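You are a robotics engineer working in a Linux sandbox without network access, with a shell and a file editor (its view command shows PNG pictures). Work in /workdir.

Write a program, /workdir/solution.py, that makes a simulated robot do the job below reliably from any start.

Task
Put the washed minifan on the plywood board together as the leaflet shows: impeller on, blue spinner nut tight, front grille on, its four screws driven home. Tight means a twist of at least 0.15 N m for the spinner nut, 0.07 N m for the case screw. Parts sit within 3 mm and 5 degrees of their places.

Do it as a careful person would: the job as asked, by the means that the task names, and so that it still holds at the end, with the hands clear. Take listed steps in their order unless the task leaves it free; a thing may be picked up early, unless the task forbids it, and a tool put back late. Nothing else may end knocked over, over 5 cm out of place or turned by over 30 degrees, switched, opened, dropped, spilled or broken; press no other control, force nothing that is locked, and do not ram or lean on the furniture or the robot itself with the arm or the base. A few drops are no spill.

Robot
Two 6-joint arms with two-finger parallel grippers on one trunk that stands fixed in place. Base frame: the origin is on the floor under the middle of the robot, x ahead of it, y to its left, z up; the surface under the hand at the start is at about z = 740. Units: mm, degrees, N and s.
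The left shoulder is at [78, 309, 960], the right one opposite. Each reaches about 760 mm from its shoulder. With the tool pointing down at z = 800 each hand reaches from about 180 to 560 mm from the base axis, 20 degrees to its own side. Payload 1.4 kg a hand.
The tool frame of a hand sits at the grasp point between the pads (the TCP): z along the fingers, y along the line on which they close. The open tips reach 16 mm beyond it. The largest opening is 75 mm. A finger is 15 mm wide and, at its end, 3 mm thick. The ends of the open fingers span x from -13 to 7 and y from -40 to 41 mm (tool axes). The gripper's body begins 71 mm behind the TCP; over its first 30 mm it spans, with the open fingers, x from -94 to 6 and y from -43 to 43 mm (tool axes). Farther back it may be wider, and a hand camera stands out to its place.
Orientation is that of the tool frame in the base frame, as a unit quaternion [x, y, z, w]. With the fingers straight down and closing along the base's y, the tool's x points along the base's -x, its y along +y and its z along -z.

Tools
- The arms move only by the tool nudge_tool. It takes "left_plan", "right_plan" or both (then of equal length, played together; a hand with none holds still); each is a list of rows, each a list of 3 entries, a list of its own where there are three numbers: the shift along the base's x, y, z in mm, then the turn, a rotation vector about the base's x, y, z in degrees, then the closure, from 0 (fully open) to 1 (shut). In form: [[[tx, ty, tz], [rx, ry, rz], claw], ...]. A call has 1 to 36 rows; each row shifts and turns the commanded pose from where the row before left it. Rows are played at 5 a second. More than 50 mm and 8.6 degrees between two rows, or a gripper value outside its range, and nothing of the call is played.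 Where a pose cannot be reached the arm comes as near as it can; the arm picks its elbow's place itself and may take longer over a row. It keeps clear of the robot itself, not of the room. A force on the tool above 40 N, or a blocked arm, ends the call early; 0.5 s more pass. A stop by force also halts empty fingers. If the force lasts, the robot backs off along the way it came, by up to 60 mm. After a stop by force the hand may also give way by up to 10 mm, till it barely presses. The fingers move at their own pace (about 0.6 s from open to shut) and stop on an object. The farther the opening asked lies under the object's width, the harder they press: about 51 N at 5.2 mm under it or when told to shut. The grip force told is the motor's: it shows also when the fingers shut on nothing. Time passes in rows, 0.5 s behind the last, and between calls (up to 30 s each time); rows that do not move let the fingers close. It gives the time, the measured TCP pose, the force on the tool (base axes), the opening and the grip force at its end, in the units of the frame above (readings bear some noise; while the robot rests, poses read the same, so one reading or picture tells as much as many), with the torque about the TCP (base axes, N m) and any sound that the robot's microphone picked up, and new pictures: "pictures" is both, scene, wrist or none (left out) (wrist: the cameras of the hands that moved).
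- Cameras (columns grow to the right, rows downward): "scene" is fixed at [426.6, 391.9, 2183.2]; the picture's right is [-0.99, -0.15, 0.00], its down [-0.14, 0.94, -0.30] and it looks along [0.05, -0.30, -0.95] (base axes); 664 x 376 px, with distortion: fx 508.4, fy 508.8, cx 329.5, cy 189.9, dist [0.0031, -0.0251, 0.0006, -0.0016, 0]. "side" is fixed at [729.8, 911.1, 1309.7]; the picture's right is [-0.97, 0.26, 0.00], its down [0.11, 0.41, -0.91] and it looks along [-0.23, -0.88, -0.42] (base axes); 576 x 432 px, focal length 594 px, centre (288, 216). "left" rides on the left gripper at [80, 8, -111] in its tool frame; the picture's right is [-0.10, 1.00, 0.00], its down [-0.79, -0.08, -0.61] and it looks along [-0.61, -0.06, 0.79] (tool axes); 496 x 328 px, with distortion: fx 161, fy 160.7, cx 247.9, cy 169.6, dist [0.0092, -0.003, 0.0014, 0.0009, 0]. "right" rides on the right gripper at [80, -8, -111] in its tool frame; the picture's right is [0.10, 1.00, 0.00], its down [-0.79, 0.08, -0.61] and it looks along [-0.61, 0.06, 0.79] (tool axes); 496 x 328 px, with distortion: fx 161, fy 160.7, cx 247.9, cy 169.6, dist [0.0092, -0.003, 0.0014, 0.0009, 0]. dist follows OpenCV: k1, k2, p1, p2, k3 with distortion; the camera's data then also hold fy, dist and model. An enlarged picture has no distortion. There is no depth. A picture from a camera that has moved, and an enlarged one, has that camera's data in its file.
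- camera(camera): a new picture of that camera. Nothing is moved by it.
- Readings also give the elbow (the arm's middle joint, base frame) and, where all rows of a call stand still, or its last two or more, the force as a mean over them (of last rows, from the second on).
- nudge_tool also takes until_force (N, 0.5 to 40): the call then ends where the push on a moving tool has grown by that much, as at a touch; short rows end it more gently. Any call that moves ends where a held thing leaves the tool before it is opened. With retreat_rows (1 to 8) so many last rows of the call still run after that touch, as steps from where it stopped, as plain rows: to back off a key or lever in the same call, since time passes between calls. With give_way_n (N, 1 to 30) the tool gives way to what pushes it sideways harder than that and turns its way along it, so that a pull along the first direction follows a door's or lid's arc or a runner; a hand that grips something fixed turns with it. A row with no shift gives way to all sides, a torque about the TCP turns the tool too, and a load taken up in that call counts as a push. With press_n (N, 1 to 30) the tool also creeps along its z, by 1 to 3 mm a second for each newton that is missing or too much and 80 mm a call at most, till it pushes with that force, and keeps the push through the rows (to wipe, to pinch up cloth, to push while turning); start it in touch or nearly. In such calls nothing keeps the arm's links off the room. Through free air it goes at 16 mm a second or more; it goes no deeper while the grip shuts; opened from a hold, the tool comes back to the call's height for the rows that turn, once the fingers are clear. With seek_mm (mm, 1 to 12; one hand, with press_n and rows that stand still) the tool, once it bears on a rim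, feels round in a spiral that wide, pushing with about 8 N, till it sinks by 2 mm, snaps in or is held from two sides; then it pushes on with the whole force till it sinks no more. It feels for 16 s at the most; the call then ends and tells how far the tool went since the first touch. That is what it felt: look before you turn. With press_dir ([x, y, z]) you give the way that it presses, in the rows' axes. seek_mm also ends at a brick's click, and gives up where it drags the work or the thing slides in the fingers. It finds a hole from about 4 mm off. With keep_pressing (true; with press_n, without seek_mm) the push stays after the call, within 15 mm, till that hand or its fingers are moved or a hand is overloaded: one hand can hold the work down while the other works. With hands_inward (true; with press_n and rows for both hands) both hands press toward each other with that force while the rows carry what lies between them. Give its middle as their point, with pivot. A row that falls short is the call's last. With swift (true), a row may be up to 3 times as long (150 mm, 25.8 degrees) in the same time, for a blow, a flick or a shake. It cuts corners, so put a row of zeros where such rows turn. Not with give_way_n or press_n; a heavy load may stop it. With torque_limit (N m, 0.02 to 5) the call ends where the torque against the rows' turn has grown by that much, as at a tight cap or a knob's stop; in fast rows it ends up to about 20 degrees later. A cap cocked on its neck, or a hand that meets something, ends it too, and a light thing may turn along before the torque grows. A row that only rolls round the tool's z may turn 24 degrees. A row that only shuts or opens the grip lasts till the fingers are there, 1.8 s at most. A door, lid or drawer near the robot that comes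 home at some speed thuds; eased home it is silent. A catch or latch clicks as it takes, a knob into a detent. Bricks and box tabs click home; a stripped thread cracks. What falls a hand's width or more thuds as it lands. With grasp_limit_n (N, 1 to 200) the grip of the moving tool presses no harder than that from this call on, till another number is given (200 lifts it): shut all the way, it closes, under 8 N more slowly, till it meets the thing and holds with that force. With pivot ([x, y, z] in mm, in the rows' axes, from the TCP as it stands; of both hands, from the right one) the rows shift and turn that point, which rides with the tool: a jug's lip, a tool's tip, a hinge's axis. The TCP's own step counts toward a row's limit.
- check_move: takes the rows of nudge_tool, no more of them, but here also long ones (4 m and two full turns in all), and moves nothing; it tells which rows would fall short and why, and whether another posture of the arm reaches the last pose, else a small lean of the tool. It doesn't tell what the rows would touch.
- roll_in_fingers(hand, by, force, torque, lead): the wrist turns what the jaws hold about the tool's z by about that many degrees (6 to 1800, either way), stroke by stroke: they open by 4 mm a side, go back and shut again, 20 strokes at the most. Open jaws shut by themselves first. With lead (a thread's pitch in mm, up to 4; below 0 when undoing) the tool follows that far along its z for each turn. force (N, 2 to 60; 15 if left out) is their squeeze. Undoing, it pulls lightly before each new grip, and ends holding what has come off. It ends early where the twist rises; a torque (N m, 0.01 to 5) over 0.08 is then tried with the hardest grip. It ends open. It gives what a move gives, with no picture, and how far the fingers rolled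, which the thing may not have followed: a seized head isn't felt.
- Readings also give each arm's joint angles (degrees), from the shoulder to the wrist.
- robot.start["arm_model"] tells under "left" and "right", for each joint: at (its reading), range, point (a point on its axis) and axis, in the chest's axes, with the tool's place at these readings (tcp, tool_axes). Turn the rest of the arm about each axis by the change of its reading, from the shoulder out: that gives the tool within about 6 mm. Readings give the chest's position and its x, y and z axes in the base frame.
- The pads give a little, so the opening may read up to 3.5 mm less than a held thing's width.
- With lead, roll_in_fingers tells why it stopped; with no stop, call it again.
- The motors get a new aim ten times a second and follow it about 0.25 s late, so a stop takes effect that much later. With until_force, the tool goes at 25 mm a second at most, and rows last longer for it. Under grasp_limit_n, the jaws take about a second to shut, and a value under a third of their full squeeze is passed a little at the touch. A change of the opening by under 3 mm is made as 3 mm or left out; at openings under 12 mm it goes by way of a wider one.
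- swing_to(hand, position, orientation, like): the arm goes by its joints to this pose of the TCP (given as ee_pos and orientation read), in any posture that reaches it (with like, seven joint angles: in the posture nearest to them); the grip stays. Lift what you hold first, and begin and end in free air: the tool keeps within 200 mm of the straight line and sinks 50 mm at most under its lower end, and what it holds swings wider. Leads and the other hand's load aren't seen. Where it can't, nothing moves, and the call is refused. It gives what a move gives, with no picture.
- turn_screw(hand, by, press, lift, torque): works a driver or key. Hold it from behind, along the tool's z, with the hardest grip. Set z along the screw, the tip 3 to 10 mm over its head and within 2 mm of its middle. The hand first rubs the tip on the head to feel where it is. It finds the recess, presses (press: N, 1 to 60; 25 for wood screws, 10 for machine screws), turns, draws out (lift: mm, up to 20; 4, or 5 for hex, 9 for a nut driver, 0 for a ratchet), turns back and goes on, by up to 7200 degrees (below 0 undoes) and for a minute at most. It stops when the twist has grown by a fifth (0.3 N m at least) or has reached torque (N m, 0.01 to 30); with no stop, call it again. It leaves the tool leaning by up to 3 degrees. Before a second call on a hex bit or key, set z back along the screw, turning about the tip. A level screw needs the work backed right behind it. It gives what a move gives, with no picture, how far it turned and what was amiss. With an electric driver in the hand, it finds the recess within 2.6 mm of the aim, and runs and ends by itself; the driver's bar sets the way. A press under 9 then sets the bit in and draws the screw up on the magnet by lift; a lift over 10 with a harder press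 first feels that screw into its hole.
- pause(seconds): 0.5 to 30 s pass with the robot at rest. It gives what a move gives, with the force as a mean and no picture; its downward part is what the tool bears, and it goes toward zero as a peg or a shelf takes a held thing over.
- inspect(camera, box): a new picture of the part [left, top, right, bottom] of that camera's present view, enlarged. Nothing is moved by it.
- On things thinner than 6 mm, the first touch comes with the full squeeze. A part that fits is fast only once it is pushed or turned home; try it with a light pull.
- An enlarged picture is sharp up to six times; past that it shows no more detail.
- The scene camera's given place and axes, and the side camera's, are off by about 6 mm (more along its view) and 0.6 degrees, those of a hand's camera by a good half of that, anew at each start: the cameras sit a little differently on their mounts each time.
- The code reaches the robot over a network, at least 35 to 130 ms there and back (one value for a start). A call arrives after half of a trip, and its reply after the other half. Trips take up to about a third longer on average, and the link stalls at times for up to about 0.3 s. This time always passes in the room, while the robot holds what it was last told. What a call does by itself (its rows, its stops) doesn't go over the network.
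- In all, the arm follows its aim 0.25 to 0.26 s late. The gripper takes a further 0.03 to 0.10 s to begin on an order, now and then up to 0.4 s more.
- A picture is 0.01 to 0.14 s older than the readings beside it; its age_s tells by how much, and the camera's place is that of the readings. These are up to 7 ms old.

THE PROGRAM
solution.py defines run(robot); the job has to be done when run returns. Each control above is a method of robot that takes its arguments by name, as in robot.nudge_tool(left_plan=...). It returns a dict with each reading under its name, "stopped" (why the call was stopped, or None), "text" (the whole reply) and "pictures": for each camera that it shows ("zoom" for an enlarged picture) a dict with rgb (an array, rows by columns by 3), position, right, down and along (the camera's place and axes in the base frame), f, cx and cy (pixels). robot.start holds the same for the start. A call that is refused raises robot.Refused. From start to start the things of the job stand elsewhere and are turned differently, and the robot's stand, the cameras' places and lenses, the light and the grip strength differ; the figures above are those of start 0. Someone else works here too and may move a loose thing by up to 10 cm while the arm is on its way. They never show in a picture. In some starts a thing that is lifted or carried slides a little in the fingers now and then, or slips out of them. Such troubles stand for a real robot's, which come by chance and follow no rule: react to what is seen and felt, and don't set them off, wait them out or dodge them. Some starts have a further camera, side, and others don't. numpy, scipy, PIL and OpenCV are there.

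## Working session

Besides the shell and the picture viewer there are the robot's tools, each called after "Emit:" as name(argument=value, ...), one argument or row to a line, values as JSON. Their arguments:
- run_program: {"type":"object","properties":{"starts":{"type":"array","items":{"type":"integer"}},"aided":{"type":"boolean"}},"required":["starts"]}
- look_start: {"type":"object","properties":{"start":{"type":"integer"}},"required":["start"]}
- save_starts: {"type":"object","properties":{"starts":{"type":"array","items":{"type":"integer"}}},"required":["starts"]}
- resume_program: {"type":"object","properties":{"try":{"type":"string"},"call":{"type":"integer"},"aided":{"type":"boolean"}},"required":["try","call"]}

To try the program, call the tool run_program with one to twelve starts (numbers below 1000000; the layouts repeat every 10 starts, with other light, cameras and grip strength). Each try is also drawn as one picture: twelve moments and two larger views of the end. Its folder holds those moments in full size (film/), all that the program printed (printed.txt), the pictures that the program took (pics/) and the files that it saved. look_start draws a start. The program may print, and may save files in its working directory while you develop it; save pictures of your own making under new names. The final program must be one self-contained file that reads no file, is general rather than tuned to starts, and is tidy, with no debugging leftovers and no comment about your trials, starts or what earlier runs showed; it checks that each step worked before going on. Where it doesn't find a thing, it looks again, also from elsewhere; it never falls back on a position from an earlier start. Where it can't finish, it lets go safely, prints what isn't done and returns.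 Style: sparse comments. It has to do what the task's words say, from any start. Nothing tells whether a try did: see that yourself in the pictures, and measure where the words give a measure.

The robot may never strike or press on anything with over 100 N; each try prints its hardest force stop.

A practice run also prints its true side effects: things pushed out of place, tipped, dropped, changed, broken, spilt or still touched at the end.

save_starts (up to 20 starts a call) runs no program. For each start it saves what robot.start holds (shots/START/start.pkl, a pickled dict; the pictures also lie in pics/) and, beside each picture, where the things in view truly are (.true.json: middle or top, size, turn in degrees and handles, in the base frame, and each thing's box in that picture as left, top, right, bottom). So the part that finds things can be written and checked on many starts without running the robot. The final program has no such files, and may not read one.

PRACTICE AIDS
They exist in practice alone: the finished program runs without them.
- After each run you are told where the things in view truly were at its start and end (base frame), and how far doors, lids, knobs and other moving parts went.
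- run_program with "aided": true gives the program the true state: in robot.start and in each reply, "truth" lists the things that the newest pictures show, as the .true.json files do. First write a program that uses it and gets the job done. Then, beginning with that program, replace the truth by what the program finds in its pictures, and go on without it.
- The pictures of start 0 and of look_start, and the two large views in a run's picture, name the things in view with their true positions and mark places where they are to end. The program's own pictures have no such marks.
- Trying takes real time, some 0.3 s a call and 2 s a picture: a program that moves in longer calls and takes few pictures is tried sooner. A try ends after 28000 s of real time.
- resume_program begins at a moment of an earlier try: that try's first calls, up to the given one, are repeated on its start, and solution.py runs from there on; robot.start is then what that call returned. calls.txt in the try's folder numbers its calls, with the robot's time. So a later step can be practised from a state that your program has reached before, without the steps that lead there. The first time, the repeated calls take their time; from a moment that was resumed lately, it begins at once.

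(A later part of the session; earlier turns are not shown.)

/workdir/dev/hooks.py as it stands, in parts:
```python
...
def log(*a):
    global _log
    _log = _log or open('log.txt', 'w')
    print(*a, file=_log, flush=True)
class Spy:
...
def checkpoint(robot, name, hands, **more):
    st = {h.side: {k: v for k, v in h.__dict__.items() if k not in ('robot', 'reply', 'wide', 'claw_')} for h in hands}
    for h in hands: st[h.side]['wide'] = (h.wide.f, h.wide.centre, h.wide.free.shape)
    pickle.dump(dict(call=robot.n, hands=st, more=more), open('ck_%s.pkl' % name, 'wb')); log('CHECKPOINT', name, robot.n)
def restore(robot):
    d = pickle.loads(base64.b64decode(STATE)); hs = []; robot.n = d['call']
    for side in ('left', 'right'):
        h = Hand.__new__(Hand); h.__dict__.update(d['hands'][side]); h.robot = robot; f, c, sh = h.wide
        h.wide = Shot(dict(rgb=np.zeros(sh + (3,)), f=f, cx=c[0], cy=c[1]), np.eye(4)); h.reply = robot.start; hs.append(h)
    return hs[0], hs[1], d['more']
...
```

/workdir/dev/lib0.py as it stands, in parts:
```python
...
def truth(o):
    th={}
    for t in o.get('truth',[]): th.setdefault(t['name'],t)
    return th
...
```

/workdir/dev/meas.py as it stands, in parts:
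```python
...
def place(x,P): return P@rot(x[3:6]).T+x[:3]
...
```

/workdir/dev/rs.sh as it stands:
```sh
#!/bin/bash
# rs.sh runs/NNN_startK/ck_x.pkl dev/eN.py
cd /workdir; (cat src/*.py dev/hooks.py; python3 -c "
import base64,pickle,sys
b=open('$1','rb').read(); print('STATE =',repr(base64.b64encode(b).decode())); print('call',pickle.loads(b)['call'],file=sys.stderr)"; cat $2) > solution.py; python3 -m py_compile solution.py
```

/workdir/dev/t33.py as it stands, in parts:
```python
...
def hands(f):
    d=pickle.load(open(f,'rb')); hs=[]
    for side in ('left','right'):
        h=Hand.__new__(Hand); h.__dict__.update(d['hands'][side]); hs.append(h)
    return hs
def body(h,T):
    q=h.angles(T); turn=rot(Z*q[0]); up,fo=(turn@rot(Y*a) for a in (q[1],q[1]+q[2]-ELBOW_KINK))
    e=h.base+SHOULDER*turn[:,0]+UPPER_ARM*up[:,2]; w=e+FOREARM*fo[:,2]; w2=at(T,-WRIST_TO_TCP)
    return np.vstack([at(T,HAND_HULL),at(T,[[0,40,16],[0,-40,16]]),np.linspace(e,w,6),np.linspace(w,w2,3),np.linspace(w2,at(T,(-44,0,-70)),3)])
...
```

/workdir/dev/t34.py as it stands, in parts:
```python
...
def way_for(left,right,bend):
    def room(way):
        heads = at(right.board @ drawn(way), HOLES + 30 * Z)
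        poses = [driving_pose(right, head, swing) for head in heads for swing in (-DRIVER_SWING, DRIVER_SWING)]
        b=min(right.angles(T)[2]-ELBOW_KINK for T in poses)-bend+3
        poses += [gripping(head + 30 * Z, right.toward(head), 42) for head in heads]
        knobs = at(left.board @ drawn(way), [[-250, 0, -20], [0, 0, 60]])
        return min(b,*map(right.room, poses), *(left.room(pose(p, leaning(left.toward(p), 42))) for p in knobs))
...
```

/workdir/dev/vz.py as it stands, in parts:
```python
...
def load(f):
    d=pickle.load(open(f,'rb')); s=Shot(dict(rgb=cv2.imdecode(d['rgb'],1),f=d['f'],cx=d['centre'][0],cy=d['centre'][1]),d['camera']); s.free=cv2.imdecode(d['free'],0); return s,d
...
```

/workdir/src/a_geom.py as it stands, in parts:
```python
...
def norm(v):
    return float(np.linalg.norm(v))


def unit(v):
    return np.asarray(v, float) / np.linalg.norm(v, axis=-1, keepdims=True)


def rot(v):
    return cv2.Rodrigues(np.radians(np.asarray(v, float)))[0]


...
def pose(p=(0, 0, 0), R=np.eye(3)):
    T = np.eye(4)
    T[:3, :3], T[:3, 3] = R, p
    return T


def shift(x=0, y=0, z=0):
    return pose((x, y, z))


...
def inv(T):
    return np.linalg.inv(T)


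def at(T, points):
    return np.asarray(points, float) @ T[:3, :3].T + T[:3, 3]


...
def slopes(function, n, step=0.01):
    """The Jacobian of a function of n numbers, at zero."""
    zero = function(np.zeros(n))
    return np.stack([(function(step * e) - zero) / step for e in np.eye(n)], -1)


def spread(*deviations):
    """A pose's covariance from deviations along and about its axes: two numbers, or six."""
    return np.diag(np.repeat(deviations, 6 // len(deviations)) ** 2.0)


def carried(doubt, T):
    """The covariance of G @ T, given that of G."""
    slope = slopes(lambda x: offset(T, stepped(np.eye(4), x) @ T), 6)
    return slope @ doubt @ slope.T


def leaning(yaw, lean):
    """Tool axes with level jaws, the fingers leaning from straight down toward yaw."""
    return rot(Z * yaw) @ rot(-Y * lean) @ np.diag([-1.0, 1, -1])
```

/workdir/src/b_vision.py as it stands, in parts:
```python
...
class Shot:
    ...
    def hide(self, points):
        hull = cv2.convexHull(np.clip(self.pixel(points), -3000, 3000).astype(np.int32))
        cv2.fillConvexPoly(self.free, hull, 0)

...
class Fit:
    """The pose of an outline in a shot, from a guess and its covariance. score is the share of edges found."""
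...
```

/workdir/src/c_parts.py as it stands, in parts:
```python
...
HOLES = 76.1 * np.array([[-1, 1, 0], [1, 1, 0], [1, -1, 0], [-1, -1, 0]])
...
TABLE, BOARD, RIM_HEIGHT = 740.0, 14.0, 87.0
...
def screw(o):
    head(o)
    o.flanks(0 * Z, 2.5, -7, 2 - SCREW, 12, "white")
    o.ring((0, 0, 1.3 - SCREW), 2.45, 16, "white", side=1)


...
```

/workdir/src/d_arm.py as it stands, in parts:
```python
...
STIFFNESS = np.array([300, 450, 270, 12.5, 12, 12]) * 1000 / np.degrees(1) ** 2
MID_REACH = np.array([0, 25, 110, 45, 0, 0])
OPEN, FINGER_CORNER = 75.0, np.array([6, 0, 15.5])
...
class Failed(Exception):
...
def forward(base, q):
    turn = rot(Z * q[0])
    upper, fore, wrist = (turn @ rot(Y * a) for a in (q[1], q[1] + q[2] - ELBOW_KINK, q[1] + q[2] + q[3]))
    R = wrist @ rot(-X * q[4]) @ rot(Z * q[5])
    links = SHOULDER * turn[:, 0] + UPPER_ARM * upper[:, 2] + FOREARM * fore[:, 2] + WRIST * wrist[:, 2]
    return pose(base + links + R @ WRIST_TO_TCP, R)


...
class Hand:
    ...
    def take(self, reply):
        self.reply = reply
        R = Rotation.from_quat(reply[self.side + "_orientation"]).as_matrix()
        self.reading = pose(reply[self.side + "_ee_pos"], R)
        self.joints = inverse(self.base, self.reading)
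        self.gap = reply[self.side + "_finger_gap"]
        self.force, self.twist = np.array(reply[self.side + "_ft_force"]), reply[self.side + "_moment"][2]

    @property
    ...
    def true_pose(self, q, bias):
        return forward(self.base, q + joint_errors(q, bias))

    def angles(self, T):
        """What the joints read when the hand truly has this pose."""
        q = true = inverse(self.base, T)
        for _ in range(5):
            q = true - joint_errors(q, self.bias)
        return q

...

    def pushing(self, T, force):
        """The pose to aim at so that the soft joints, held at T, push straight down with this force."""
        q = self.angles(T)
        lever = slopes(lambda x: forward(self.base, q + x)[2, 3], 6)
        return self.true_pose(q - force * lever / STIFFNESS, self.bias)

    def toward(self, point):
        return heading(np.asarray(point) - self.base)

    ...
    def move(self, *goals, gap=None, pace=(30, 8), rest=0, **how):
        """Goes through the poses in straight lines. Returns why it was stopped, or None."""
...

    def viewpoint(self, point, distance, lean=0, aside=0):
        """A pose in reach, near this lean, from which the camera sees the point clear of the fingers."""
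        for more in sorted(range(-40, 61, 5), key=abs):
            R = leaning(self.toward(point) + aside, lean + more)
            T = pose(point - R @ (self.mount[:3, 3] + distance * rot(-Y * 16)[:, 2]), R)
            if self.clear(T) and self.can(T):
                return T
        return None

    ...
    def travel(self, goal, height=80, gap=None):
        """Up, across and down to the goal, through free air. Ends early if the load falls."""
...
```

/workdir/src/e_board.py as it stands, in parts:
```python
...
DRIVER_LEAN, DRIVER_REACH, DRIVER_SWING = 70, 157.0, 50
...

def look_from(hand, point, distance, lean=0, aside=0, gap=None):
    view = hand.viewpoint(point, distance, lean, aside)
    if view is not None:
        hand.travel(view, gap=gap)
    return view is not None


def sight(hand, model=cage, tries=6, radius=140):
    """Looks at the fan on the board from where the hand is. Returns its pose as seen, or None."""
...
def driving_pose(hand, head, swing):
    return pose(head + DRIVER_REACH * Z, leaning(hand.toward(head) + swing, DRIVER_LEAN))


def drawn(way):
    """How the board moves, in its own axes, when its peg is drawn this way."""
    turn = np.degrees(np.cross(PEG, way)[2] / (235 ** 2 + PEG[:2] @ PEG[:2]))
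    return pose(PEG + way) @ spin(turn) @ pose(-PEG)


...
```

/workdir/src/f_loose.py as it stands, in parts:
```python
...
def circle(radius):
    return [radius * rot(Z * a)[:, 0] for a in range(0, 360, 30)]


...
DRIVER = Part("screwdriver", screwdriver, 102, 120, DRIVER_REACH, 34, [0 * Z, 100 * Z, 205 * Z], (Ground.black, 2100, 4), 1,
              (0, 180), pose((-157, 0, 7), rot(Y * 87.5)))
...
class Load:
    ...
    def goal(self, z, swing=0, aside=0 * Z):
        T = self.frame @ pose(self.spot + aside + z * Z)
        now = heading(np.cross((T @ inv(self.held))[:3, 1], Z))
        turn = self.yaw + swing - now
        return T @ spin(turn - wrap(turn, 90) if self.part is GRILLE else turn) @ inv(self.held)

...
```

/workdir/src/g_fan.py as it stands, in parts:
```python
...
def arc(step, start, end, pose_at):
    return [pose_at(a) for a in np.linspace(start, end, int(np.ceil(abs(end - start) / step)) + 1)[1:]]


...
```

```bash
cd /workdir && cat > dev/t36.py <<'E'
exec(open('/workdir/dev/t34.py').read().split("import re")[0])
def view(L,point,distance,lean,aside,ask):
    for more in sorted(range(-40,61,5),key=abs):
        Rm=leaning(L.toward(point)+aside,lean+more); eye=point-distance*Rm@rot(-Y*16)[:,2]; Rm=rot(Z*ask)@Rm; T=pose(eye-Rm@L.mount[:3,3],Rm)
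        if L.room(T)>2: return T,lean+more
    return None,None
def clearance(L,R,hole,T):
    Ds=[driving_pose(R,at(R.board,hole+22*Z),s) for s in (-50,-25,0,25,50)]
    B=np.vstack([body(R,D) for D in Ds]+[Ds[0][:3,3]+50*Z]); return np.linalg.norm(body(L,T)[:,None]-B,axis=2).min()
L,R=hands('runs/025_start1/ck_driver.pkl'); P=at(L.board,HOLES[2]+40*Z); T,_=view(L,P,400,30,-30,0); print('e20',clearance(L,R,HOLES[2],T),clearance(L,R,HOLES[2],shift(-20,55,30)@T))
res={}
for k in range(10):
    f=f'runs/025_start{k}/ck_ready.pkl'; L,R=hands(f); home=pickle.load(open(f,'rb'))['more']['home']
    L.board=R.board=home; w=way_for(L,R,27); L.board=R.board=home@drawn(w); print(k,w,end=' ')
    for hole in HOLES:
        P=at(L.board,hole+40*Z)
        for c in [(d,a,s) for d in (360,400,440) for a in (-30,-45,-60,-75) for s in (30,45,55)]:
            T,l=view(L,P,c[0],30,c[1],c[2])
            if T is None: res.setdefault(c,[]).append((99,0,0,0,0)); continue
            q=at(inv(T@L.mount),P-26*Z); res.setdefault(c,[]).append((l,clearance(L,R,hole,T),abs(q[0]/q[2])*161,abs(q[1]/q[2])*161,T[0,3]))
print()
for c,r in res.items():
    r=np.array(r); ok=r[:,0]<99
    if ok.sum()>25: print(c,ok.sum(),'lean',r[ok,0].mean().round(),r[ok,0].max(),'clear',r[ok,1].min().round(),r[ok,1].mean().round(),'px',r[ok,2].max().round(),r[ok,3].max().round(),'x',r[ok,4].min().round())
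E
python3 dev/t36.py
```

```text
e20 87.5862422223162 149.62363989847393
0 [100. -30.   0.] 1 [ 80. -70.   0.] 2 [ 70. -90.   0.] 3 [170. -80.   0.] 4 [120. -90.   0.] 5 [110. -30.   0.] 6 [ 110. -100.    0.] 7 [ 80. -80.   0.] 8 [100. -60.   0.] 9 [ 120. -100.    0.] 
(360, -30, 30) 40 lean 35.0 45.0 clear 45.0 63.0 px 81.0 81.0 x 377.0
(360, -30, 45) 40 lean 36.0 45.0 clear 87.0 101.0 px 137.0 98.0 x 399.0
(360, -30, 55) 40 lean 36.0 45.0 clear 108.0 125.0 px 190.0 117.0 x 409.0
(360, -45, 30) 40 lean 40.0 55.0 clear 54.0 83.0 px 90.0 81.0 x 418.0
(360, -45, 45) 40 lean 41.0 55.0 clear 96.0 120.0 px 155.0 97.0 x 444.0
(360, -45, 55) 40 lean 41.0 55.0 clear 112.0 143.0 px 219.0 117.0 x 459.0
(360, -60, 30) 40 lean 53.0 75.0 clear 72.0 127.0 px 97.0 81.0 x 454.0
(360, -60, 45) 40 lean 52.0 75.0 clear 104.0 153.0 px 167.0 98.0 x 485.0
(360, -60, 55) 40 lean 52.0 70.0 clear 131.0 176.0 px 237.0 117.0 x 511.0
(360, -75, 45) 30 lean 67.0 90.0 clear 146.0 194.0 px 167.0 95.0 x 547.0
(360, -75, 55) 31 lean 66.0 90.0 clear 167.0 207.0 px 237.0 114.0 x 569.0
(400, -30, 30) 40 lean 35.0 45.0 clear 79.0 97.0 px 81.0 80.0 x 370.0
(400, -30, 45) 40 lean 36.0 45.0 clear 114.0 129.0 px 137.0 96.0 x 391.0
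(400, -30, 55) 40 lean 36.0 45.0 clear 137.0 153.0 px 190.0 116.0 x 401.0
(400, -45, 30) 40 lean 42.0 55.0 clear 83.0 120.0 px 89.0 80.0 x 417.0
(400, -45, 45) 40 lean 42.0 55.0 clear 123.0 153.0 px 155.0 96.0 x 444.0
(400, -45, 55) 40 lean 42.0 55.0 clear 144.0 178.0 px 219.0 116.0 x 459.0
(400, -60, 30) 40 lean 57.0 80.0 clear 118.0 175.0 px 96.0 80.0 x 474.0
(400, -60, 45) 40 lean 55.0 75.0 clear 153.0 193.0 px 166.0 96.0 x 500.0
(400, -60, 55) 40 lean 55.0 75.0 clear 179.0 214.0 px 237.0 115.0 x 519.0
(400, -75, 45) 26 lean 71.0 90.0 clear 210.0 239.0 px 166.0 86.0 x 578.0
(400, -75, 55) 28 lean 70.0 90.0 clear 229.0 251.0 px 237.0 100.0 x 601.0
(440, -30, 30) 40 lean 37.0 45.0 clear 117.0 138.0 px 81.0 79.0 x 362.0
(440, -30, 45) 40 lean 37.0 45.0 clear 141.0 162.0 px 138.0 95.0 x 383.0
(440, -30, 55) 40 lean 37.0 45.0 clear 162.0 184.0 px 190.0 114.0 x 391.0
(440, -45, 30) 40 lean 44.0 55.0 clear 129.0 162.0 px 89.0 79.0 x 419.0
(440, -45, 45) 40 lean 44.0 55.0 clear 163.0 190.0 px 154.0 95.0 x 446.0
(440, -45, 55) 40 lean 44.0 55.0 clear 189.0 215.0 px 219.0 115.0 x 459.0
(440, -60, 30) 40 lean 62.0 80.0 clear 174.0 229.0 px 96.0 77.0 x 493.0
(440, -60, 45) 40 lean 59.0 75.0 clear 200.0 238.0 px 166.0 93.0 x 520.0
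(440, -60, 55) 40 lean 58.0 75.0 clear 225.0 256.0 px 236.0 113.0 x 534.0
```

```bash
cd /workdir && python3 - <<'E'
s=open('src/d_arm.py').read()
s=s.replace('''    def pushing(self, T, force):
        """The pose to aim at so that the soft joints, held at T, push straight down with this force."""
        q = self.angles(T)
        lever = slopes(lambda x: forward(self.base, q + x)[2, 3], 6)
        return self.true_pose(q - force * lever / STIFFNESS, self.bias)
''','''    def pushing(self, T, point, force):
        """The pose to aim at so that the soft joints, held at T, push with this force at a point of the hand."""
        q = self.angles(T)
        lever = slopes(lambda x: at(forward(self.base, q + x), point), 6)
        return self.true_pose(q + force @ lever / STIFFNESS, self.bias)

    def run_up(self, goal):
        """A way down to the goal on which every joint moves, so that each ends with the same lag every time."""
        q = self.angles(goal)
        way = self.angles(shift(z=10) @ goal) - q
        way = np.where(way > -0.1, 1, -1) * np.maximum(abs(way), LEAST_RUN)
        return [self.true_pose(q + share * way, self.bias) for share in (1, 1, 0.6, 0.3, 0.1, 0)]
''')
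s=s.replace("MID_REACH = ","LEAST_RUN = np.array([0.6, 0.6, 0.6, 1.2, 1.2, 1.2])\nMID_REACH = ",1)
s=s.replace('''        self.force, self.twist = np.array(reply[self.side + "_ft_force"]), reply[self.side + "_moment"][2]
''','''        self.force, self.moment = np.array(reply[self.side + "_ft_force"]), np.array(reply[self.side + "_moment"])
        self.twist = self.moment[2]
''')
s=s.replace('''    def viewpoint(self, point, distance, lean=0, aside=0):
        """A pose in reach, near this lean, from which the camera sees the point clear of the fingers."""
        for more in sorted(range(-40, 61, 5), key=abs):
            R = leaning(self.toward(point) + aside, lean + more)
            T = pose(point - R @ (self.mount[:3, 3] + distance * rot(-Y * 16)[:, 2]), R)
''','''    def viewpoint(self, point, distance, lean=0, aside=0, askance=0):
        """A pose in reach, near this lean, from which the camera sees the point clear of the fingers."""
        for more in sorted(range(-40, 61, 5), key=abs):
            R = leaning(self.toward(point) + aside, lean + more)
            T = pose(point - distance * R @ rot(-Y * 16)[:, 2], rot(Z * askance) @ R) @ pose(-self.mount[:3, 3])
''')
open('src/d_arm.py','w').write(s)
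s=open('src/e_board.py').read()
s=s.replace('''def look_from(hand, point, distance, lean=0, aside=0, gap=None):
    view = hand.viewpoint(point, distance, lean, aside)''','''def look_from(hand, point, *view, gap=None):
    view = hand.viewpoint(point, *view)''')
open('src/e_board.py','w').write(s)
E
cat > src/i_drive.py <<'E'


# ---------------------------------------------------------------- driving
# The wrist cannot stand over the long driver, so the hand holds it from the side and swings round the screw.

LOOSE, SEATED, HOVER, PUSH, SCREW_TWIST = 14.2, 11.5, 4.5, 8, 0.15
SWINGS = np.linspace(DRIVER_SWING, -DRIVER_SWING, 5)
FRONT_VIEWS = (400, 30, 30), (400, 30, 22), (400, 30, 38), (400, 30, 12)
SIDE_VIEWS = (420, 30, -40, 45), (440, 30, -30, 45), (420, 30, -50, 40)


def sight_tip(eye, hole, tip):
    """From where the eye is: its ray, the screw's head and the driver's pose, in the board's frame."""
    seen = sight(eye, grille)
    frame = eye.board if seen is None else seen
    shot = eye.shot(at(frame, hole + 65 * Z), 60)
    point = Fit(shot, driver_tip, frame @ tip, carried(spread(4, 4, 3, 2, 2, 0.1), shift(z=-DRIVER_REACH)), 18)
    shot.hide(at(point.pose, [p + z * Z for p in circle(3.5) for z in (2, 40)]))
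    top = Fit(shot, head_on_ear, frame @ pose(hole + LOOSE * Z), spread(1.5, 1.5, 2, 0.5, 0.5, 0.1), 6)
    if min(top.score, point.score) < 0.5:
        return None
    top, point, camera = (inv(frame) @ T for T in (top.pose, point.pose, shot.camera))
    return unit(point[:3, 3] - camera[:3, 3]), top[:3, 3], point


def crossing(rays, points):
    across = [np.eye(3) - np.outer(ray, ray) for ray in rays]
    return np.linalg.solve(sum(across), sum(P @ p for P, p in zip(across, points)))


class Drive(Load):
    """The screwdriver at work on one screw, under the eye of the other hand."""

    def __init__(self, hand, held, hole, eye):
        super().__init__(hand, DRIVER, held, hole + LOOSE * Z)
        self.eye, self.hole = eye, hole
        self.trim, self.sunk, self.side = np.zeros(3), 0.0, np.zeros((len(SWINGS), 3))

    def tip(self):
        return inv(self.frame) @ self.hand.pose @ self.held

    def sight_from(self, views):
        for view in views:
            found = look_from(self.eye, at(self.eye.board, self.hole + 40 * Z), *view) and sight_tip(self.eye, self.hole, self.tip())
            if found:
                return found
        raise Failed("the screwdriver's tip is not to be seen")

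    def survey(self):
        """The way from the screw's head to the tip and the driver's axis, as seen from two sides."""
        rays, tops, tips = zip(self.sight_from(FRONT_VIEWS), self.sight_from(SIDE_VIEWS))
        axis = unit(np.cross(*(np.cross(ray, T[:3, 2]) for ray, T in zip(rays, tips))))
        self.top = crossing(rays, tops) - self.hole
        return crossing(rays, [T[:3, 3] - top for T, top in zip(tips, tops)]), axis * np.sign(axis[2])

    def aim(self):
        way, axis = self.survey()
        tilt = rot(np.degrees(np.cross(self.tip()[:3, 2], axis)))
        self.held = inv(self.hand.pose) @ self.frame @ pose(self.spot + way - self.sunk * Z, tilt @ self.tip()[:3, :3])

    def miss(self):
        """The way from the screw's head to the hovering tip: the arm tells its height, one picture the rest."""
        found = sight_tip(self.eye, self.hole, self.tip()) or self.sight_from(SIDE_VIEWS)
        ray, way = found[0], found[2][:3, 3] - found[1]
        return way + ray * (self.place()[2] + self.sunk - way[2]) / ray[2]

    def hover(self):
        for _ in range(6):
            self.hand.move(*self.hand.run_up(self.goal(HOVER - self.sunk, DRIVER_SWING, self.trim)))
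            miss = self.miss() - HOVER * Z
            log('   MISS', miss, 'reading', self.place() - (HOVER - self.sunk) * Z - self.trim, 'trim', self.trim)
            self.trim -= 0.8 * miss
            if norm(miss[:2]) < 0.6:
                return self.trim + 0.8 * miss * (X + Y)
        return self.trim

    def pressing(self, swing, spot, share=1.0):
        side = np.array([np.interp(-swing, -SWINGS, part) for part in self.side.T])
        return self.hand.pushing(self.goal(0, swing, spot), self.held[:3, 3], share * (side - PUSH * Z))

    def balance(self, k):
        """Learns to push straight down from this swing on: a sideways push turns the handle in the fingers."""
        self.side[k:] += 600 * np.cross(Z, self.hand.moment) / DRIVER_REACH

    def land(self):
        spot = self.hover() - self.sunk * Z
        self.hand.move(self.goal(0, DRIVER_SWING, spot), pace=(1.6, 8))
        self.hand.move(*(self.pressing(DRIVER_SWING, spot - share * Z, share) for share in (0.15, 0.4, 0.7, 1)))
        self.balance(0)

    def lift(self):
        swing, spot = self.swing(), self.place()
        self.hand.move(self.pressing(swing, spot, 0.5), self.goal(2, swing, spot), self.goal(7, swing, spot),
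                       *arc(7.5, swing - 1, DRIVER_SWING, lambda a: self.goal(12, a)))
E
cat > dev/e23.py <<'E'
def screw_truth(robot,p,cam=True):
    if cam: robot.camera(camera='left')
    th=truth(robot.last); ts=[t for t in th.get('case screw',[]) if norm((np.array(t['centre'])-p)[:2])<25]
    return [(t['centre'],t['yaw'],t['tilt']) for t in ts],[(t['centre'],t['tilt']) for t in th.get('cross screwdriver',[])]
def run(robot):
    robot=Spy(robot); L,R,more=restore(robot); h=R; held=more['held']
    hole=HOLES[2]; d=Drive(R,held,hole,L); P=at(R.board,hole)
    h.travel(d.goal(20,50),-RIM_HEIGHT); h.move(*h.run_up(d.goal(12,50))); d.aim(); log('TOP',d.top)
    for stroke in range(22):
        d.land(); z=d.place()[2]; log('STROKE',stroke,'start',d.place(),'sunk',d.sunk,screw_truth(robot,P))
        if stroke==0: log('SURVEY',d.survey(),d.top); z0=z
        else: s=sight_tip(L,hole,d.tip()); w=s and s[2][:3,3]-s[1]; log('   single',s and w-s[0]*(s[0]@w))
        if abs(z0-z-d.sunk)<0.9: d.sunk=z0-z+0.2
        for k,a in enumerate(np.linspace(50,-50,9)[1:],1):
            p=d.place(); h.move(d.pressing(a+6.25,p),d.pressing(a,p))
            if k%2==0: d.balance(k//2)
            log('   seg',k,'swing %.1f'%d.swing(),d.place(),'M',h.moment,'Fz',h.force[2],screw_truth(robot,P) if k==8 or h.twist>.08 else '')
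            if h.twist>0.12:
                checkpoint(robot,'near',(L,R),home=more['home'],held=d.held)
                for b in np.arange(a-2,max(a-41,-66),-2):
                    h.move(d.pressing(b,d.place()),rest=2); log('   TIGHT',b,'swing %.1f'%d.swing(),d.place(),'M',h.moment,'Fz',h.force[2],screw_truth(robot,P))
                d.lift(); d.survey(); log('TOP',d.top,screw_truth(robot,P)); return
        d.lift()
E
dev/rs.sh runs/025_start1/ck_driver.pkl dev/e23.py
```

```text
call 381
```

Emit:
resume_program(
  try="025_start1",
  call=381,
  aided=true,
)

```text
start 1: the program ran to its end; ended at 1151 s after 580 calls; force stops 0; side effects: wf driver is still touched; picture: runs/030_start1/film.png
truly, at the start (base frame, mm): fan impeller middle [491.0, -222.0, 769.0], turned -138.0 degrees; front grille middle [784.0, 140.0, 773.0], turned -138.0 degrees; spinner nut middle [580.0, 155.0, 763.0], turned 47.0 degrees; case screw middle [417.0, -87.0, 773.0], turned -138.0 degrees; case screw middle [384.0, -49.0, 773.0], turned -138.0 degrees; case screw middle [384.0, -117.0, 773.0], turned -138.0 degrees; case screw middle [350.0, -79.0, 773.0], turned -138.0 degrees; cross screwdriver middle [355.0, -243.0, 769.0], turned -48.0 degrees; motor cage middle [603.0, -33.0, 797.0], turned -138.0 degrees; perfume box middle [146.0, -462.0, 758.0], turned -141.0 degrees; fan board middle [598.0, -26.0, 780.0], turned -138.0 degrees
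truly, at the end (base frame, mm): fan impeller middle [517.0, -43.0, 815.0], turned -118.0 degrees; front grille middle [516.0, -44.0, 854.0], turned -138.0 degrees; spinner nut middle [516.0, -43.0, 839.0], turned 65.0 degrees; case screw middle [521.0, 64.0, 846.0], turned -54.0 degrees; case screw middle [514.0, -153.0, 848.0], turned -165.0 degrees; case screw middle [409.0, -39.0, 843.0], turned -72.0 degrees; cross screwdriver middle [411.0, -43.0, 973.0], turned 115.0 degrees; motor cage middle [522.0, -50.0, 797.0], turned -138.0 degrees; fan board middle [517.0, -43.0, 780.0], turned -138.0 degrees
```

```bash
cd /workdir; grep -v "^    f\|^#\|seg [1-7]" runs/030_start1/log.txt | sed 's/  */ /g; s/\.0,/,/g; s/\.0\]/]/g' | cut -c1-170 | head -150; grep -c . runs/030_start1/log.txt; grep -i "sound\|crack\|click" runs/030_start1/log.txt | cut -c1-20,170-300 | head
```

```text
TOP [ 0.98 -3. 17.96]
 MISS [3.34 1.12 0.72] reading [3.45 1.68 0.72] trim [0. 0. 0.]
 MISS [ 0.76 -0.31 -0.09] reading [3.55 0.6 0.49] trim [-2.68 -0.89 -0.58]
 MISS [ 0.37 -0.61 -0.63] reading [ 4.33 0.07 -0.13] trim [-3.28 -0.64 -0.5 ]
 MISS [-0.7 0.92 0.68] reading [3.98 1.52 0.68] trim [-3.58 -0.15 0. ]
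 MISS [ 0.87 -0.6 0.07] reading [3.71 0.23 0.61] trim [-3.02 -0.89 -0.55]
 MISS [ 0.17 -0.99 -0.68] reading [ 4.17 -0.01 -0.08] trim [-3.72 -0.41 -0.6 ]
STROKE 0 start [ 0.41 3.11 -2.6 ] sunk 0.0 ([([411, -39, 846], -138, 0)], [([412, -42, 955], 86)])
SURVEY (array([-0.11, 0.25, -0.4 ]), array([-0.01, -0. , 1. ])) [-0.29 -0. 16.5 ]
 seg 8 swing -50.0 [-0.43 -5.86 -1.29] M [-0.21 0. 0. ] Fz 3.7 ([([410, -39, 846], 174, 0)], [([405, -38, 954], 88)])
 MISS [-2.13 -0.49 0.51] reading [4.11 0.07 0.57] trim [-3.85 0.38 -0.06]
 MISS [-0.61 -0.54 -1.04] reading [ 4.32 0.47 -0.58] trim [-2.15 0.78 -0.46]
 MISS [-0.41 0.89 0.34] reading [ 4.09 1.38 -0.03] trim [-1.66 1.21 0.37]
 MISS [-0.37 -0.73 1.14] reading [3.11 0.28 1.04] trim [-1.34 0.5 0.1 ]
 MISS [ 0.9 -0.57 -0.31] reading [ 4.55 -0.22 0.5 ] trim [-1.04 1.08 -0.81]
 MISS [-0.58 0.06 -0.83] reading [ 3.36 -0.4 -0.26] trim [-1.76 1.54 -0.56]
STROKE 1 start [ 3.59 3.44 -3.74] sunk 0.2 ([([410, -39, 846], 180, 0)], [([411, -44, 954], 87)])
 single [-0.59 -0.36 -0.6 ]
 seg 8 swing -50.0 [-0.39 -5.24 -0.65] M [-0.21 0.26 0.01] Fz 3.9 ([([410, -39, 846], 86, 0)], [([404, -38, 954], 88)])
 MISS [-0.66 -0.17 0.19] reading [3.81 0.31 0.09] trim [-1.29 1.49 0.1 ]
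 MISS [ 0.7 -0.76 0.54] reading [ 3.91 -0.93 0.59] trim [-0.76 1.62 -0.05]
 MISS [-0.81 0.39 0.29] reading [3.04 0.28 0.78] trim [-1.32 2.23 -0.49]
 MISS [ 0.41 0.07 -1.39] reading [ 4.06 0.1 -0.67] trim [-0.67 1.92 -0.72]
STROKE 2 start [ 3.04 3.18 -3.17] sunk 0.2 ([([410, -39, 846], 90, 0)], [([411, -44, 954], 87)])
 single [-0.49 -0.37 -0.55]
 seg 8 swing -50.2 [ 0.44 -2.17 -0.46] M [-0.02 -0.11 0.01] Fz 0.2 ([([410, -39, 845], -4, 0)], [([404, -38, 954], 88)])
 MISS [-0.19 -0.31 0.53] reading [ 3.39 -0.47 0.14] trim [-1. 1.87 0.39]
STROKE 3 start [ 2.4 2.2 -3.25] sunk 0.7706533060789809 ([([409, -39, 845], -1, 0)], [([411, -44, 954], 87)])
 single [-0.67 -0.41 -0.68]
 seg 8 swing -50.1 [ 0.59 0.16 -0.72] M [0.08 0.11 0.06] Fz 2.4 ([([409, -39, 845], -95, 0)], [([405, -39, 954], 87)])
 MISS [1.38 0.61 0.75] reading [ 4.14 -0.15 0.79] trim [-0.85 2.12 -0.03]
 MISS [-0.28 -0.09 -0.92] reading [ 3.76 -0.15 -0.28] trim [-1.95 1.63 -0.64]
STROKE 4 start [ 2.27 2.88 -3.51] sunk 0.8545979047259891 ([([409, -39, 845], -91, 0)], [([411, -43, 954], 87)])
 single [-0.71 -0.31 -0.63]
 seg 8 swing -50.2 [ 1.22 0.06 -1.06] M [ 0.05 -0.07 0.02] Fz 3.0 ([([409, -39, 845], 170, 0)], [([404, -39, 954], 87)])
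 MISS [-0.15 -0.73 0.27] reading [ 3.42 -1.13 0.17] trim [-1.73 1.7 0.1 ]
 MISS [ 0.17 2.37 -0.73] reading [ 3.33 1.13 -0.61] trim [-1.61 2.28 -0.12]
 MISS [-0.1 -1.43 0.6 ] reading [ 3.29 -0.42 0.14] trim [-1.74 0.39 0.46]
 MISS [ 0.43 -0.55 0.73] reading [ 3.51 -0.08 0.75] trim [-1.66 1.53 -0.02]
 MISS [-0.37 -0.35 -0.18] reading [ 3.56 -0.84 0.42] trim [-2. 1.97 -0.6 ]
STROKE 5 start [ 1.8 1.58 -3.03] sunk 1.1112045364531695 ([([410, -39, 845], 170, 0)], [([412, -43, 955], 87)])
 single [-0.11 0.01 -0.06]
 seg 8 swing -50.3 [ 1.77 0.5 -1.17] M [0.15 0.02 0.08] Fz 4.9 ([([410, -39, 845], 81, 0)], [([404, -39, 953], 87)])
 MISS [-0.4 0.63 0.53] reading [ 1.96 -0.7 0.99] trim [-1.71 2.25 -0.46]
 MISS [ 0.13 0.5 -0.39] reading [ 2.89 -0.34 0.49] trim [-1.39 1.75 -0.88]
STROKE 6 start [ 1.97 2.22 -3.08] sunk 0.6307698959648007 ([([410, -39, 845], 83, 0)], [([411, -43, 954], 87)])
 single [-0.21 0.06 -0.07]
 seg 8 swing -50.3 [ 1.69 -1.22 -1.64] M [ 0.1 -0.09 0. ] Fz 5.0 ([([410, -39, 845], -10, 0)], [([405, -39, 953], 87)])
 MISS [ 0.02 0.09 -0.6 ] reading [ 2.48 -0.41 -0.03] trim [-1.49 1.34 -0.57]
STROKE 7 start [ 1.14 2.23 -2.88] sunk 0.677490622997152 ([([410, -39, 845], -9, 0)], [([411, -43, 954], 87)])
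 single [-0.1 -0.07 -0.11]
 seg 8 swing -49.7 [ 1.02 -1.24 -1.62] M [-0.02 0.07 0.02] Fz 5.0 ([([410, -39, 844], -100, 0)], [([405, -39, 953], 87)])
 MISS [1.44 1.24 0.8 ] reading [3.29 0.51 0.89] trim [-1.51 1.27 -0.09]
 MISS [-0.89 0.4 -1.01] reading [ 2.41 0.26 -0.27] trim [-2.66 0.29 -0.73]
 MISS [ 2.01 -1.55 0.83] reading [ 4.48 -0.79 0.76] trim [-1.95 -0.03 0.07]
 MISS [-0.28 0.59 0.43] reading [ 3.75 -0.59 1.02] trim [-3.56 1.21 -0.59]
 MISS [-0.91 -0.87 -0.66] reading [ 3.36 -0.74 0.28] trim [-3.34 0.74 -0.93]
 MISS [-0.17 0.69 0.54] reading [ 3. -0.15 0.95] trim [-2.61 1.44 -0.41]
STROKE 8 start [ 1.53 0.66 -3.12] sunk 0.4787643085770242 ([([410, -39, 844], -100, 0)], [([411, -43, 954], 86)])
 single [-0.08 -0.08 -0.11]
 seg 8 swing -50.3 [ 0.63 -3.19 -1.97] M [-0.16 0.15 0.01] Fz 4.0 ([([410, -39, 844], 171, 0)], [([404, -38, 953], 87)])
 MISS [-0.31 -1.21 0.27] reading [ 2.93 -1.28 1.11] trim [-2.48 0.88 -0.84]
 MISS [-1.02 -0.44 -0.72] reading [ 1.94 -1.32 0.34] trim [-2.23 1.85 -1.06]
 MISS [ 0.87 0.8 -0.76] reading [ 3.12 -0.68 -0.28] trim [-1.42 2.21 -0.49]
 MISS [0.57 0.15 0.45] reading [ 3.33 -0.74 0.33] trim [-2.11 1.56 0.13]
STROKE 9 start [ 1.69 1.94 -3.17] sunk 0.7252792630952853 ([([409, -39, 844], 171, 0)], [([411, -43, 954], 86)])
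 single [ 0.21 -0.23 -0.06]
 seg 8 swing -50.7 [ 1.4 -2.53 -2.1 ] M [ 0. -0.01 0.05] Fz 5.0 ([([409, -39, 844], 79, 0)], [([404, -39, 953], 87)])
 MISS [-0.31 0.04 1.43] reading [ 3.01 -0.85 1.67] trim [-2.57 1.45 -0.24]
STROKE 10 start [ 1.75 2.11 -3.59] sunk 0.7762703959861994 ([([409, -39, 844], 79, 0)], [([412, -43, 954], 86)])
 single None
 seg 8 swing -50.3 [ 1.28 -2.28 -1.87] M [0.05 0.06 0.03] Fz 4.7 ([([409, -39, 844], -11, 0)], [([404, -39, 953], 87)])
 MISS [-0.13 0.87 -0.33] reading [ 3.13 -0.32 1.05] trim [-2.33 1.41 -1.38]
 MISS [-0.66 -0.04 -0.7 ] reading [ 2.32 -0.5 0.42] trim [-2.22 0.71 -1.12]
 MISS [-0.27 -1.56 0.34] reading [ 2.97 -1.14 0.9 ] trim [-1.69 0.74 -0.56]
 MISS [ 0.17 -0.58 0.53] reading [ 2.66 -1.88 1.36] trim [-1.48 1.99 -0.83]
 MISS [ 0.74 0.43 -1.26] reading [ 3.67 -1.62 -0. ] trim [-1.61 2.45 -1.26]
 MISS [-0.56 0.05 1.46] reading [ 2.51 -1.11 1.71] trim [-2.2 2.11 -0.25]
STROKE 11 start [ 1.78 2.64 -3.74] sunk 1.1963107819048104 ([([409, -39, 844], -11, 0)], [([411, -43, 954], 87)])
 single [-0.13 -0.07 -0.12]
 seg 8 swing -50.5 [ 1.83 -2.74 -2.28] M [ 0.11 -0.01 0.04] Fz 4.4 ([([409, -39, 844], -100, 0)], [([404, -38, 952], 87)])
 MISS [-0.27 0.31 -0.04] reading [ 2.57 -0.77 1.37] trim [-1.76 2.07 -1.42]
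STROKE 12 start [ 2.07 2.69 -4.12] sunk 1.3371595847465982 ([([409, -39, 844], -100, 0)], [([411, -43, 953], 86)])
 single [-0.32 0.08 -0.11]
 seg 8 swing -50.7 [ 0.74 -4.22 -2.45] M [-0.09 -0.08 0.02] Fz 3.2 ([([409, -39, 844], 172, 0)], [([404, -38, 952], 87)])
 MISS [ 0.02 1.56 -0.07] reading [2.7 0.02 1.31] trim [-1.54 1.82 -1.38]
 MISS [-0.81 -0.31 -0.8 ] reading [ 2.86 -0.3 0.53] trim [-1.56 0.58 -1.32]
 MISS [ 1.65 -0.58 0.51] reading [ 3.58 -0.29 1.2 ] trim [-0.91 0.83 -0.69]
 MISS [-0.44 -0.59 0.3 ] reading [ 3.12 -1.12 1.39] trim [-2.23 1.29 -1.09]
 MISS [-0.71 -0.2 -0.6 ] reading [ 2.93 -0.75 0.73] trim [-1.88 1.76 -1.33]
 MISS [-0.33 -0.22 0.39] reading [ 2.36 -1.11 1.25] trim [-1.31 1.92 -0.85]
STROKE 13 start [ 1.79 2.79 -4.68] sunk 1.7163493653674038 ([([409, -39, 844], 177, 0)], [([411, -43, 952], 87)])
 single [-0.79 -0.35 -0.7 ]
 seg 8 swing -50.5 [ 1.31 -2.84 -1.98] M [0.02 0.02 0.05] Fz 2.5 ([([409, -39, 843], 81, 0)], [([404, -39, 952], 87)])
 MISS [-0.15 0.05 -0.48] reading [ 2.6 -0.57 0.69] trim [-1.04 2.09 -1.17]
STROKE 14 start [ 2.25 3.29 -4.21] sunk 2.2833583127561043 ([([409, -39, 843], 82, 0)], [([411, -43, 953], 87)])
 single [-0.26 0.07 -0.09]
 seg 8 swing -50.6 [ 1.11 -4.48 -2.25] M [-0.08 0. 0.02] Fz 2.4 ([([409, -39, 843], -9, 0)], [([404, -38, 952], 87)])
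 MISS [ 0.72 -0.81 -0.74] reading [ 3.4 -1.18 0.05] trim [-0.92 2.05 -0.79]
 MISS [-0.26 0.39 1.31] reading [ 2.83 -0.64 1.51] trim [-1.5 2.7 -0.2]
STROKE 15 start [ 2.3 3.16 -5.14] sunk 1.8076900753224094 ([([409, -39, 843], -3, 0)], [([411, -43, 952], 87)])
 single None
 seg 8 swing -50.8 [ 1.85 -4.13 -2.83] M [-0.02 -0.1 0.03] Fz 5.0 ([([409, -39, 843], -103, 0)], [([404, -38, 952], 87)])
 MISS [-0.61 -0.77 -0.85] reading [ 3.26 -0.84 0.39] trim [-1.29 2.38 -1.24]
 MISS [-0.09 1.53 0.13] reading [2.81 0.48 0.69] trim [-0.8 3. -0.56]
 MISS [ 0.03 -0.41 0.89] reading [ 3.11 -0.21 1.56] trim [-0.73 1.78 -0.66]
STROKE 16 start [ 2.81 3.63 -4.68] sunk 2.741646210808409 ([([409, -39, 843], -103, 0)], [([411, -43, 953], 87)])
 single [-0.08 -0.08 -0.1 ]
 seg 8 swing -50.8 [ 1.79 -4.51 -2.55] M [ 0.03 -0.03 0.02] Fz 3.3 ([([409, -39, 843], 170, 0)], [([404, -38, 952], 88)])
 MISS [-1.04 -0.96 0.14] reading [ 1.88 -0.71 1.52] trim [-0.76 2.1 -1.38]
 MISS [ 0.57 1.84 -0.39] reading [ 2.39 -0.71 1.11] trim [ 0.07 2.87 -1.49]
 MISS [-0.83 0.73 0.43] reading [1.94 0.72 1.62] trim [-0.39 1.4 -1.19]
 MISS [-0.2 -1.56 -0.17] reading [ 2.2 -0.36 1.36] trim [ 0.27 0.82 -1.53]
 MISS [-0.17 1.82 -0.55] reading [1.8 0.25 0.84] trim [ 0.44 2.07 -1.4 ]
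 MISS [ 0.3 -0.65 0.15] reading [ 2.24 -1.32 1.1 ] trim [ 0.57 0.61 -0.95]
STROKE 17 start [ 5.59 4.52 -7. ] sunk 2.280474710420674 ([([409, -39, 843], 170, 0)], [([410, -45, 953], 88)])
 single [-0.11 0.28 0.16]
 seg 8 swing -50.5 [ 2.71 -7.49 -6.02] M [-0.02 0.01 0.01] Fz 4.1 ([([409, -39, 843], 77, 0)], [([401, -36, 951], 89)])
 MISS [-0.2 0.11 -0.68] reading [ 2.66 -1.07 0.39] trim [ 0.33 1.13 -1.07]
STROKE 18 start [ 5.19 3.39 -7.02] sunk 2.280474710420674 ([([409, -39, 843], 78, 0)], [([410, -45, 952], 88)])
 single [-0.29 0.09 -0.08]
 seg 8 swing -50.6 [ 1.96 -6.44 -6.24] M [-0.08 0.01 0.02] Fz 3.9 ([([409, -39, 843], -15, 0)], [([401, -37, 951], 89)])
 MISS [0.13 0.62 0.78] reading [ 2.11 -0.58 1.31] trim [ 0.49 1.04 -0.53]
 MISS [0.92 0.05 0.4 ] reading [ 2.87 -0.71 1.55] trim [ 0.38 0.54 -1.15]
 MISS [-0.18 -0.96 -0.48] reading [ 2.66 -1.89 0.99] trim [-0.35 0.5 -1.47]
 MISS [-0.32 2.22 -0.34] reading [ 2.15 -0.31 0.75] trim [-0.21 1.27 -1.09]
 MISS [-1.17 -0.96 0.45] reading [ 1.32 -0.06 1.26] trim [ 0.05 -0.51 -0.81]
 MISS [ 1.02 -0.59 0.64] reading [ 2.09 -1.42 1.82] trim [ 0.98 0.26 -1.17]
STROKE 19 start [ 2.87 0. -5.3 ] sunk 2.280474710420674 ([([409, -39, 843], -16, 0)], [([410, -44, 954], 88)])
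 single [-0.05 -0.21 -0.19]
 seg 8 swing -50.7 [ 4.08 -5.85 -5.68] M [ 0.16 -0.11 0.06] Fz 3.4 ([([409, -39, 843], -17, 0)], [([400, -37, 951], 90)])
 MISS [-2.19 -2.04 -0.43] reading [ 1.86 -1.27 1.26] trim [ 0.17 0.73 -1.69]
 MISS [-1.42 -0.19 -0.84] reading [ 2.09 -1.15 0.51] trim [ 1.92 2.36 -1.35]
 MISS [-1.09 0.88 -0.65] reading [ 1.65 -0.6 0.02] trim [ 3.05 2.51 -0.67]
 MISS [0.88 0.07 1.26] reading [ 2.08 -0.85 1.41] trim [ 3.92 1.81 -0.15]
 MISS [ 0.36 -0.06 -0.08] reading [ 2.24 -0.58 1.08] trim [ 3.22 1.76 -1.16]
STROKE 20 start [ 9.63 3.91 -8.57] sunk 2.9043838238999173 ([([409, -39, 843], -18, 0)], [([408, -47, 954], 91)])
 single [ 0.66 -1.17 -0.52]
 seg 8 swing -50.6 [ 5.54 -16.3 -6.57] M [-0.03 -0.05 0.01] Fz 3.5 ([([409, -39, 843], -18, 0)], [([392, -32, 953], 93)])
 MISS [-0.67 -0.23 -0.94] reading [ 1.91 -0.95 0.16] trim [ 2.93 1.8 -1.1 ]
 MISS [-0.58 -0.03 0.58] reading [ 1.45 -0.49 0.93] trim [ 3.47 1.98 -0.35]
STROKE 21 start [ 9.49 5.4 -8.59] sunk 2.9043838238999173 ([([409, -39, 843], -18, 0)], [([409, -48, 954], 91)])
 single [0.03 0.27 0.23]
 seg 8 swing -50.5 [ 6.9 -10.53 -9.01] M [0.01 0.05 0.01] Fz 5.5 ([([409, -39, 843], -72, 0)], [([394, -35, 951], 93)])
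929
```

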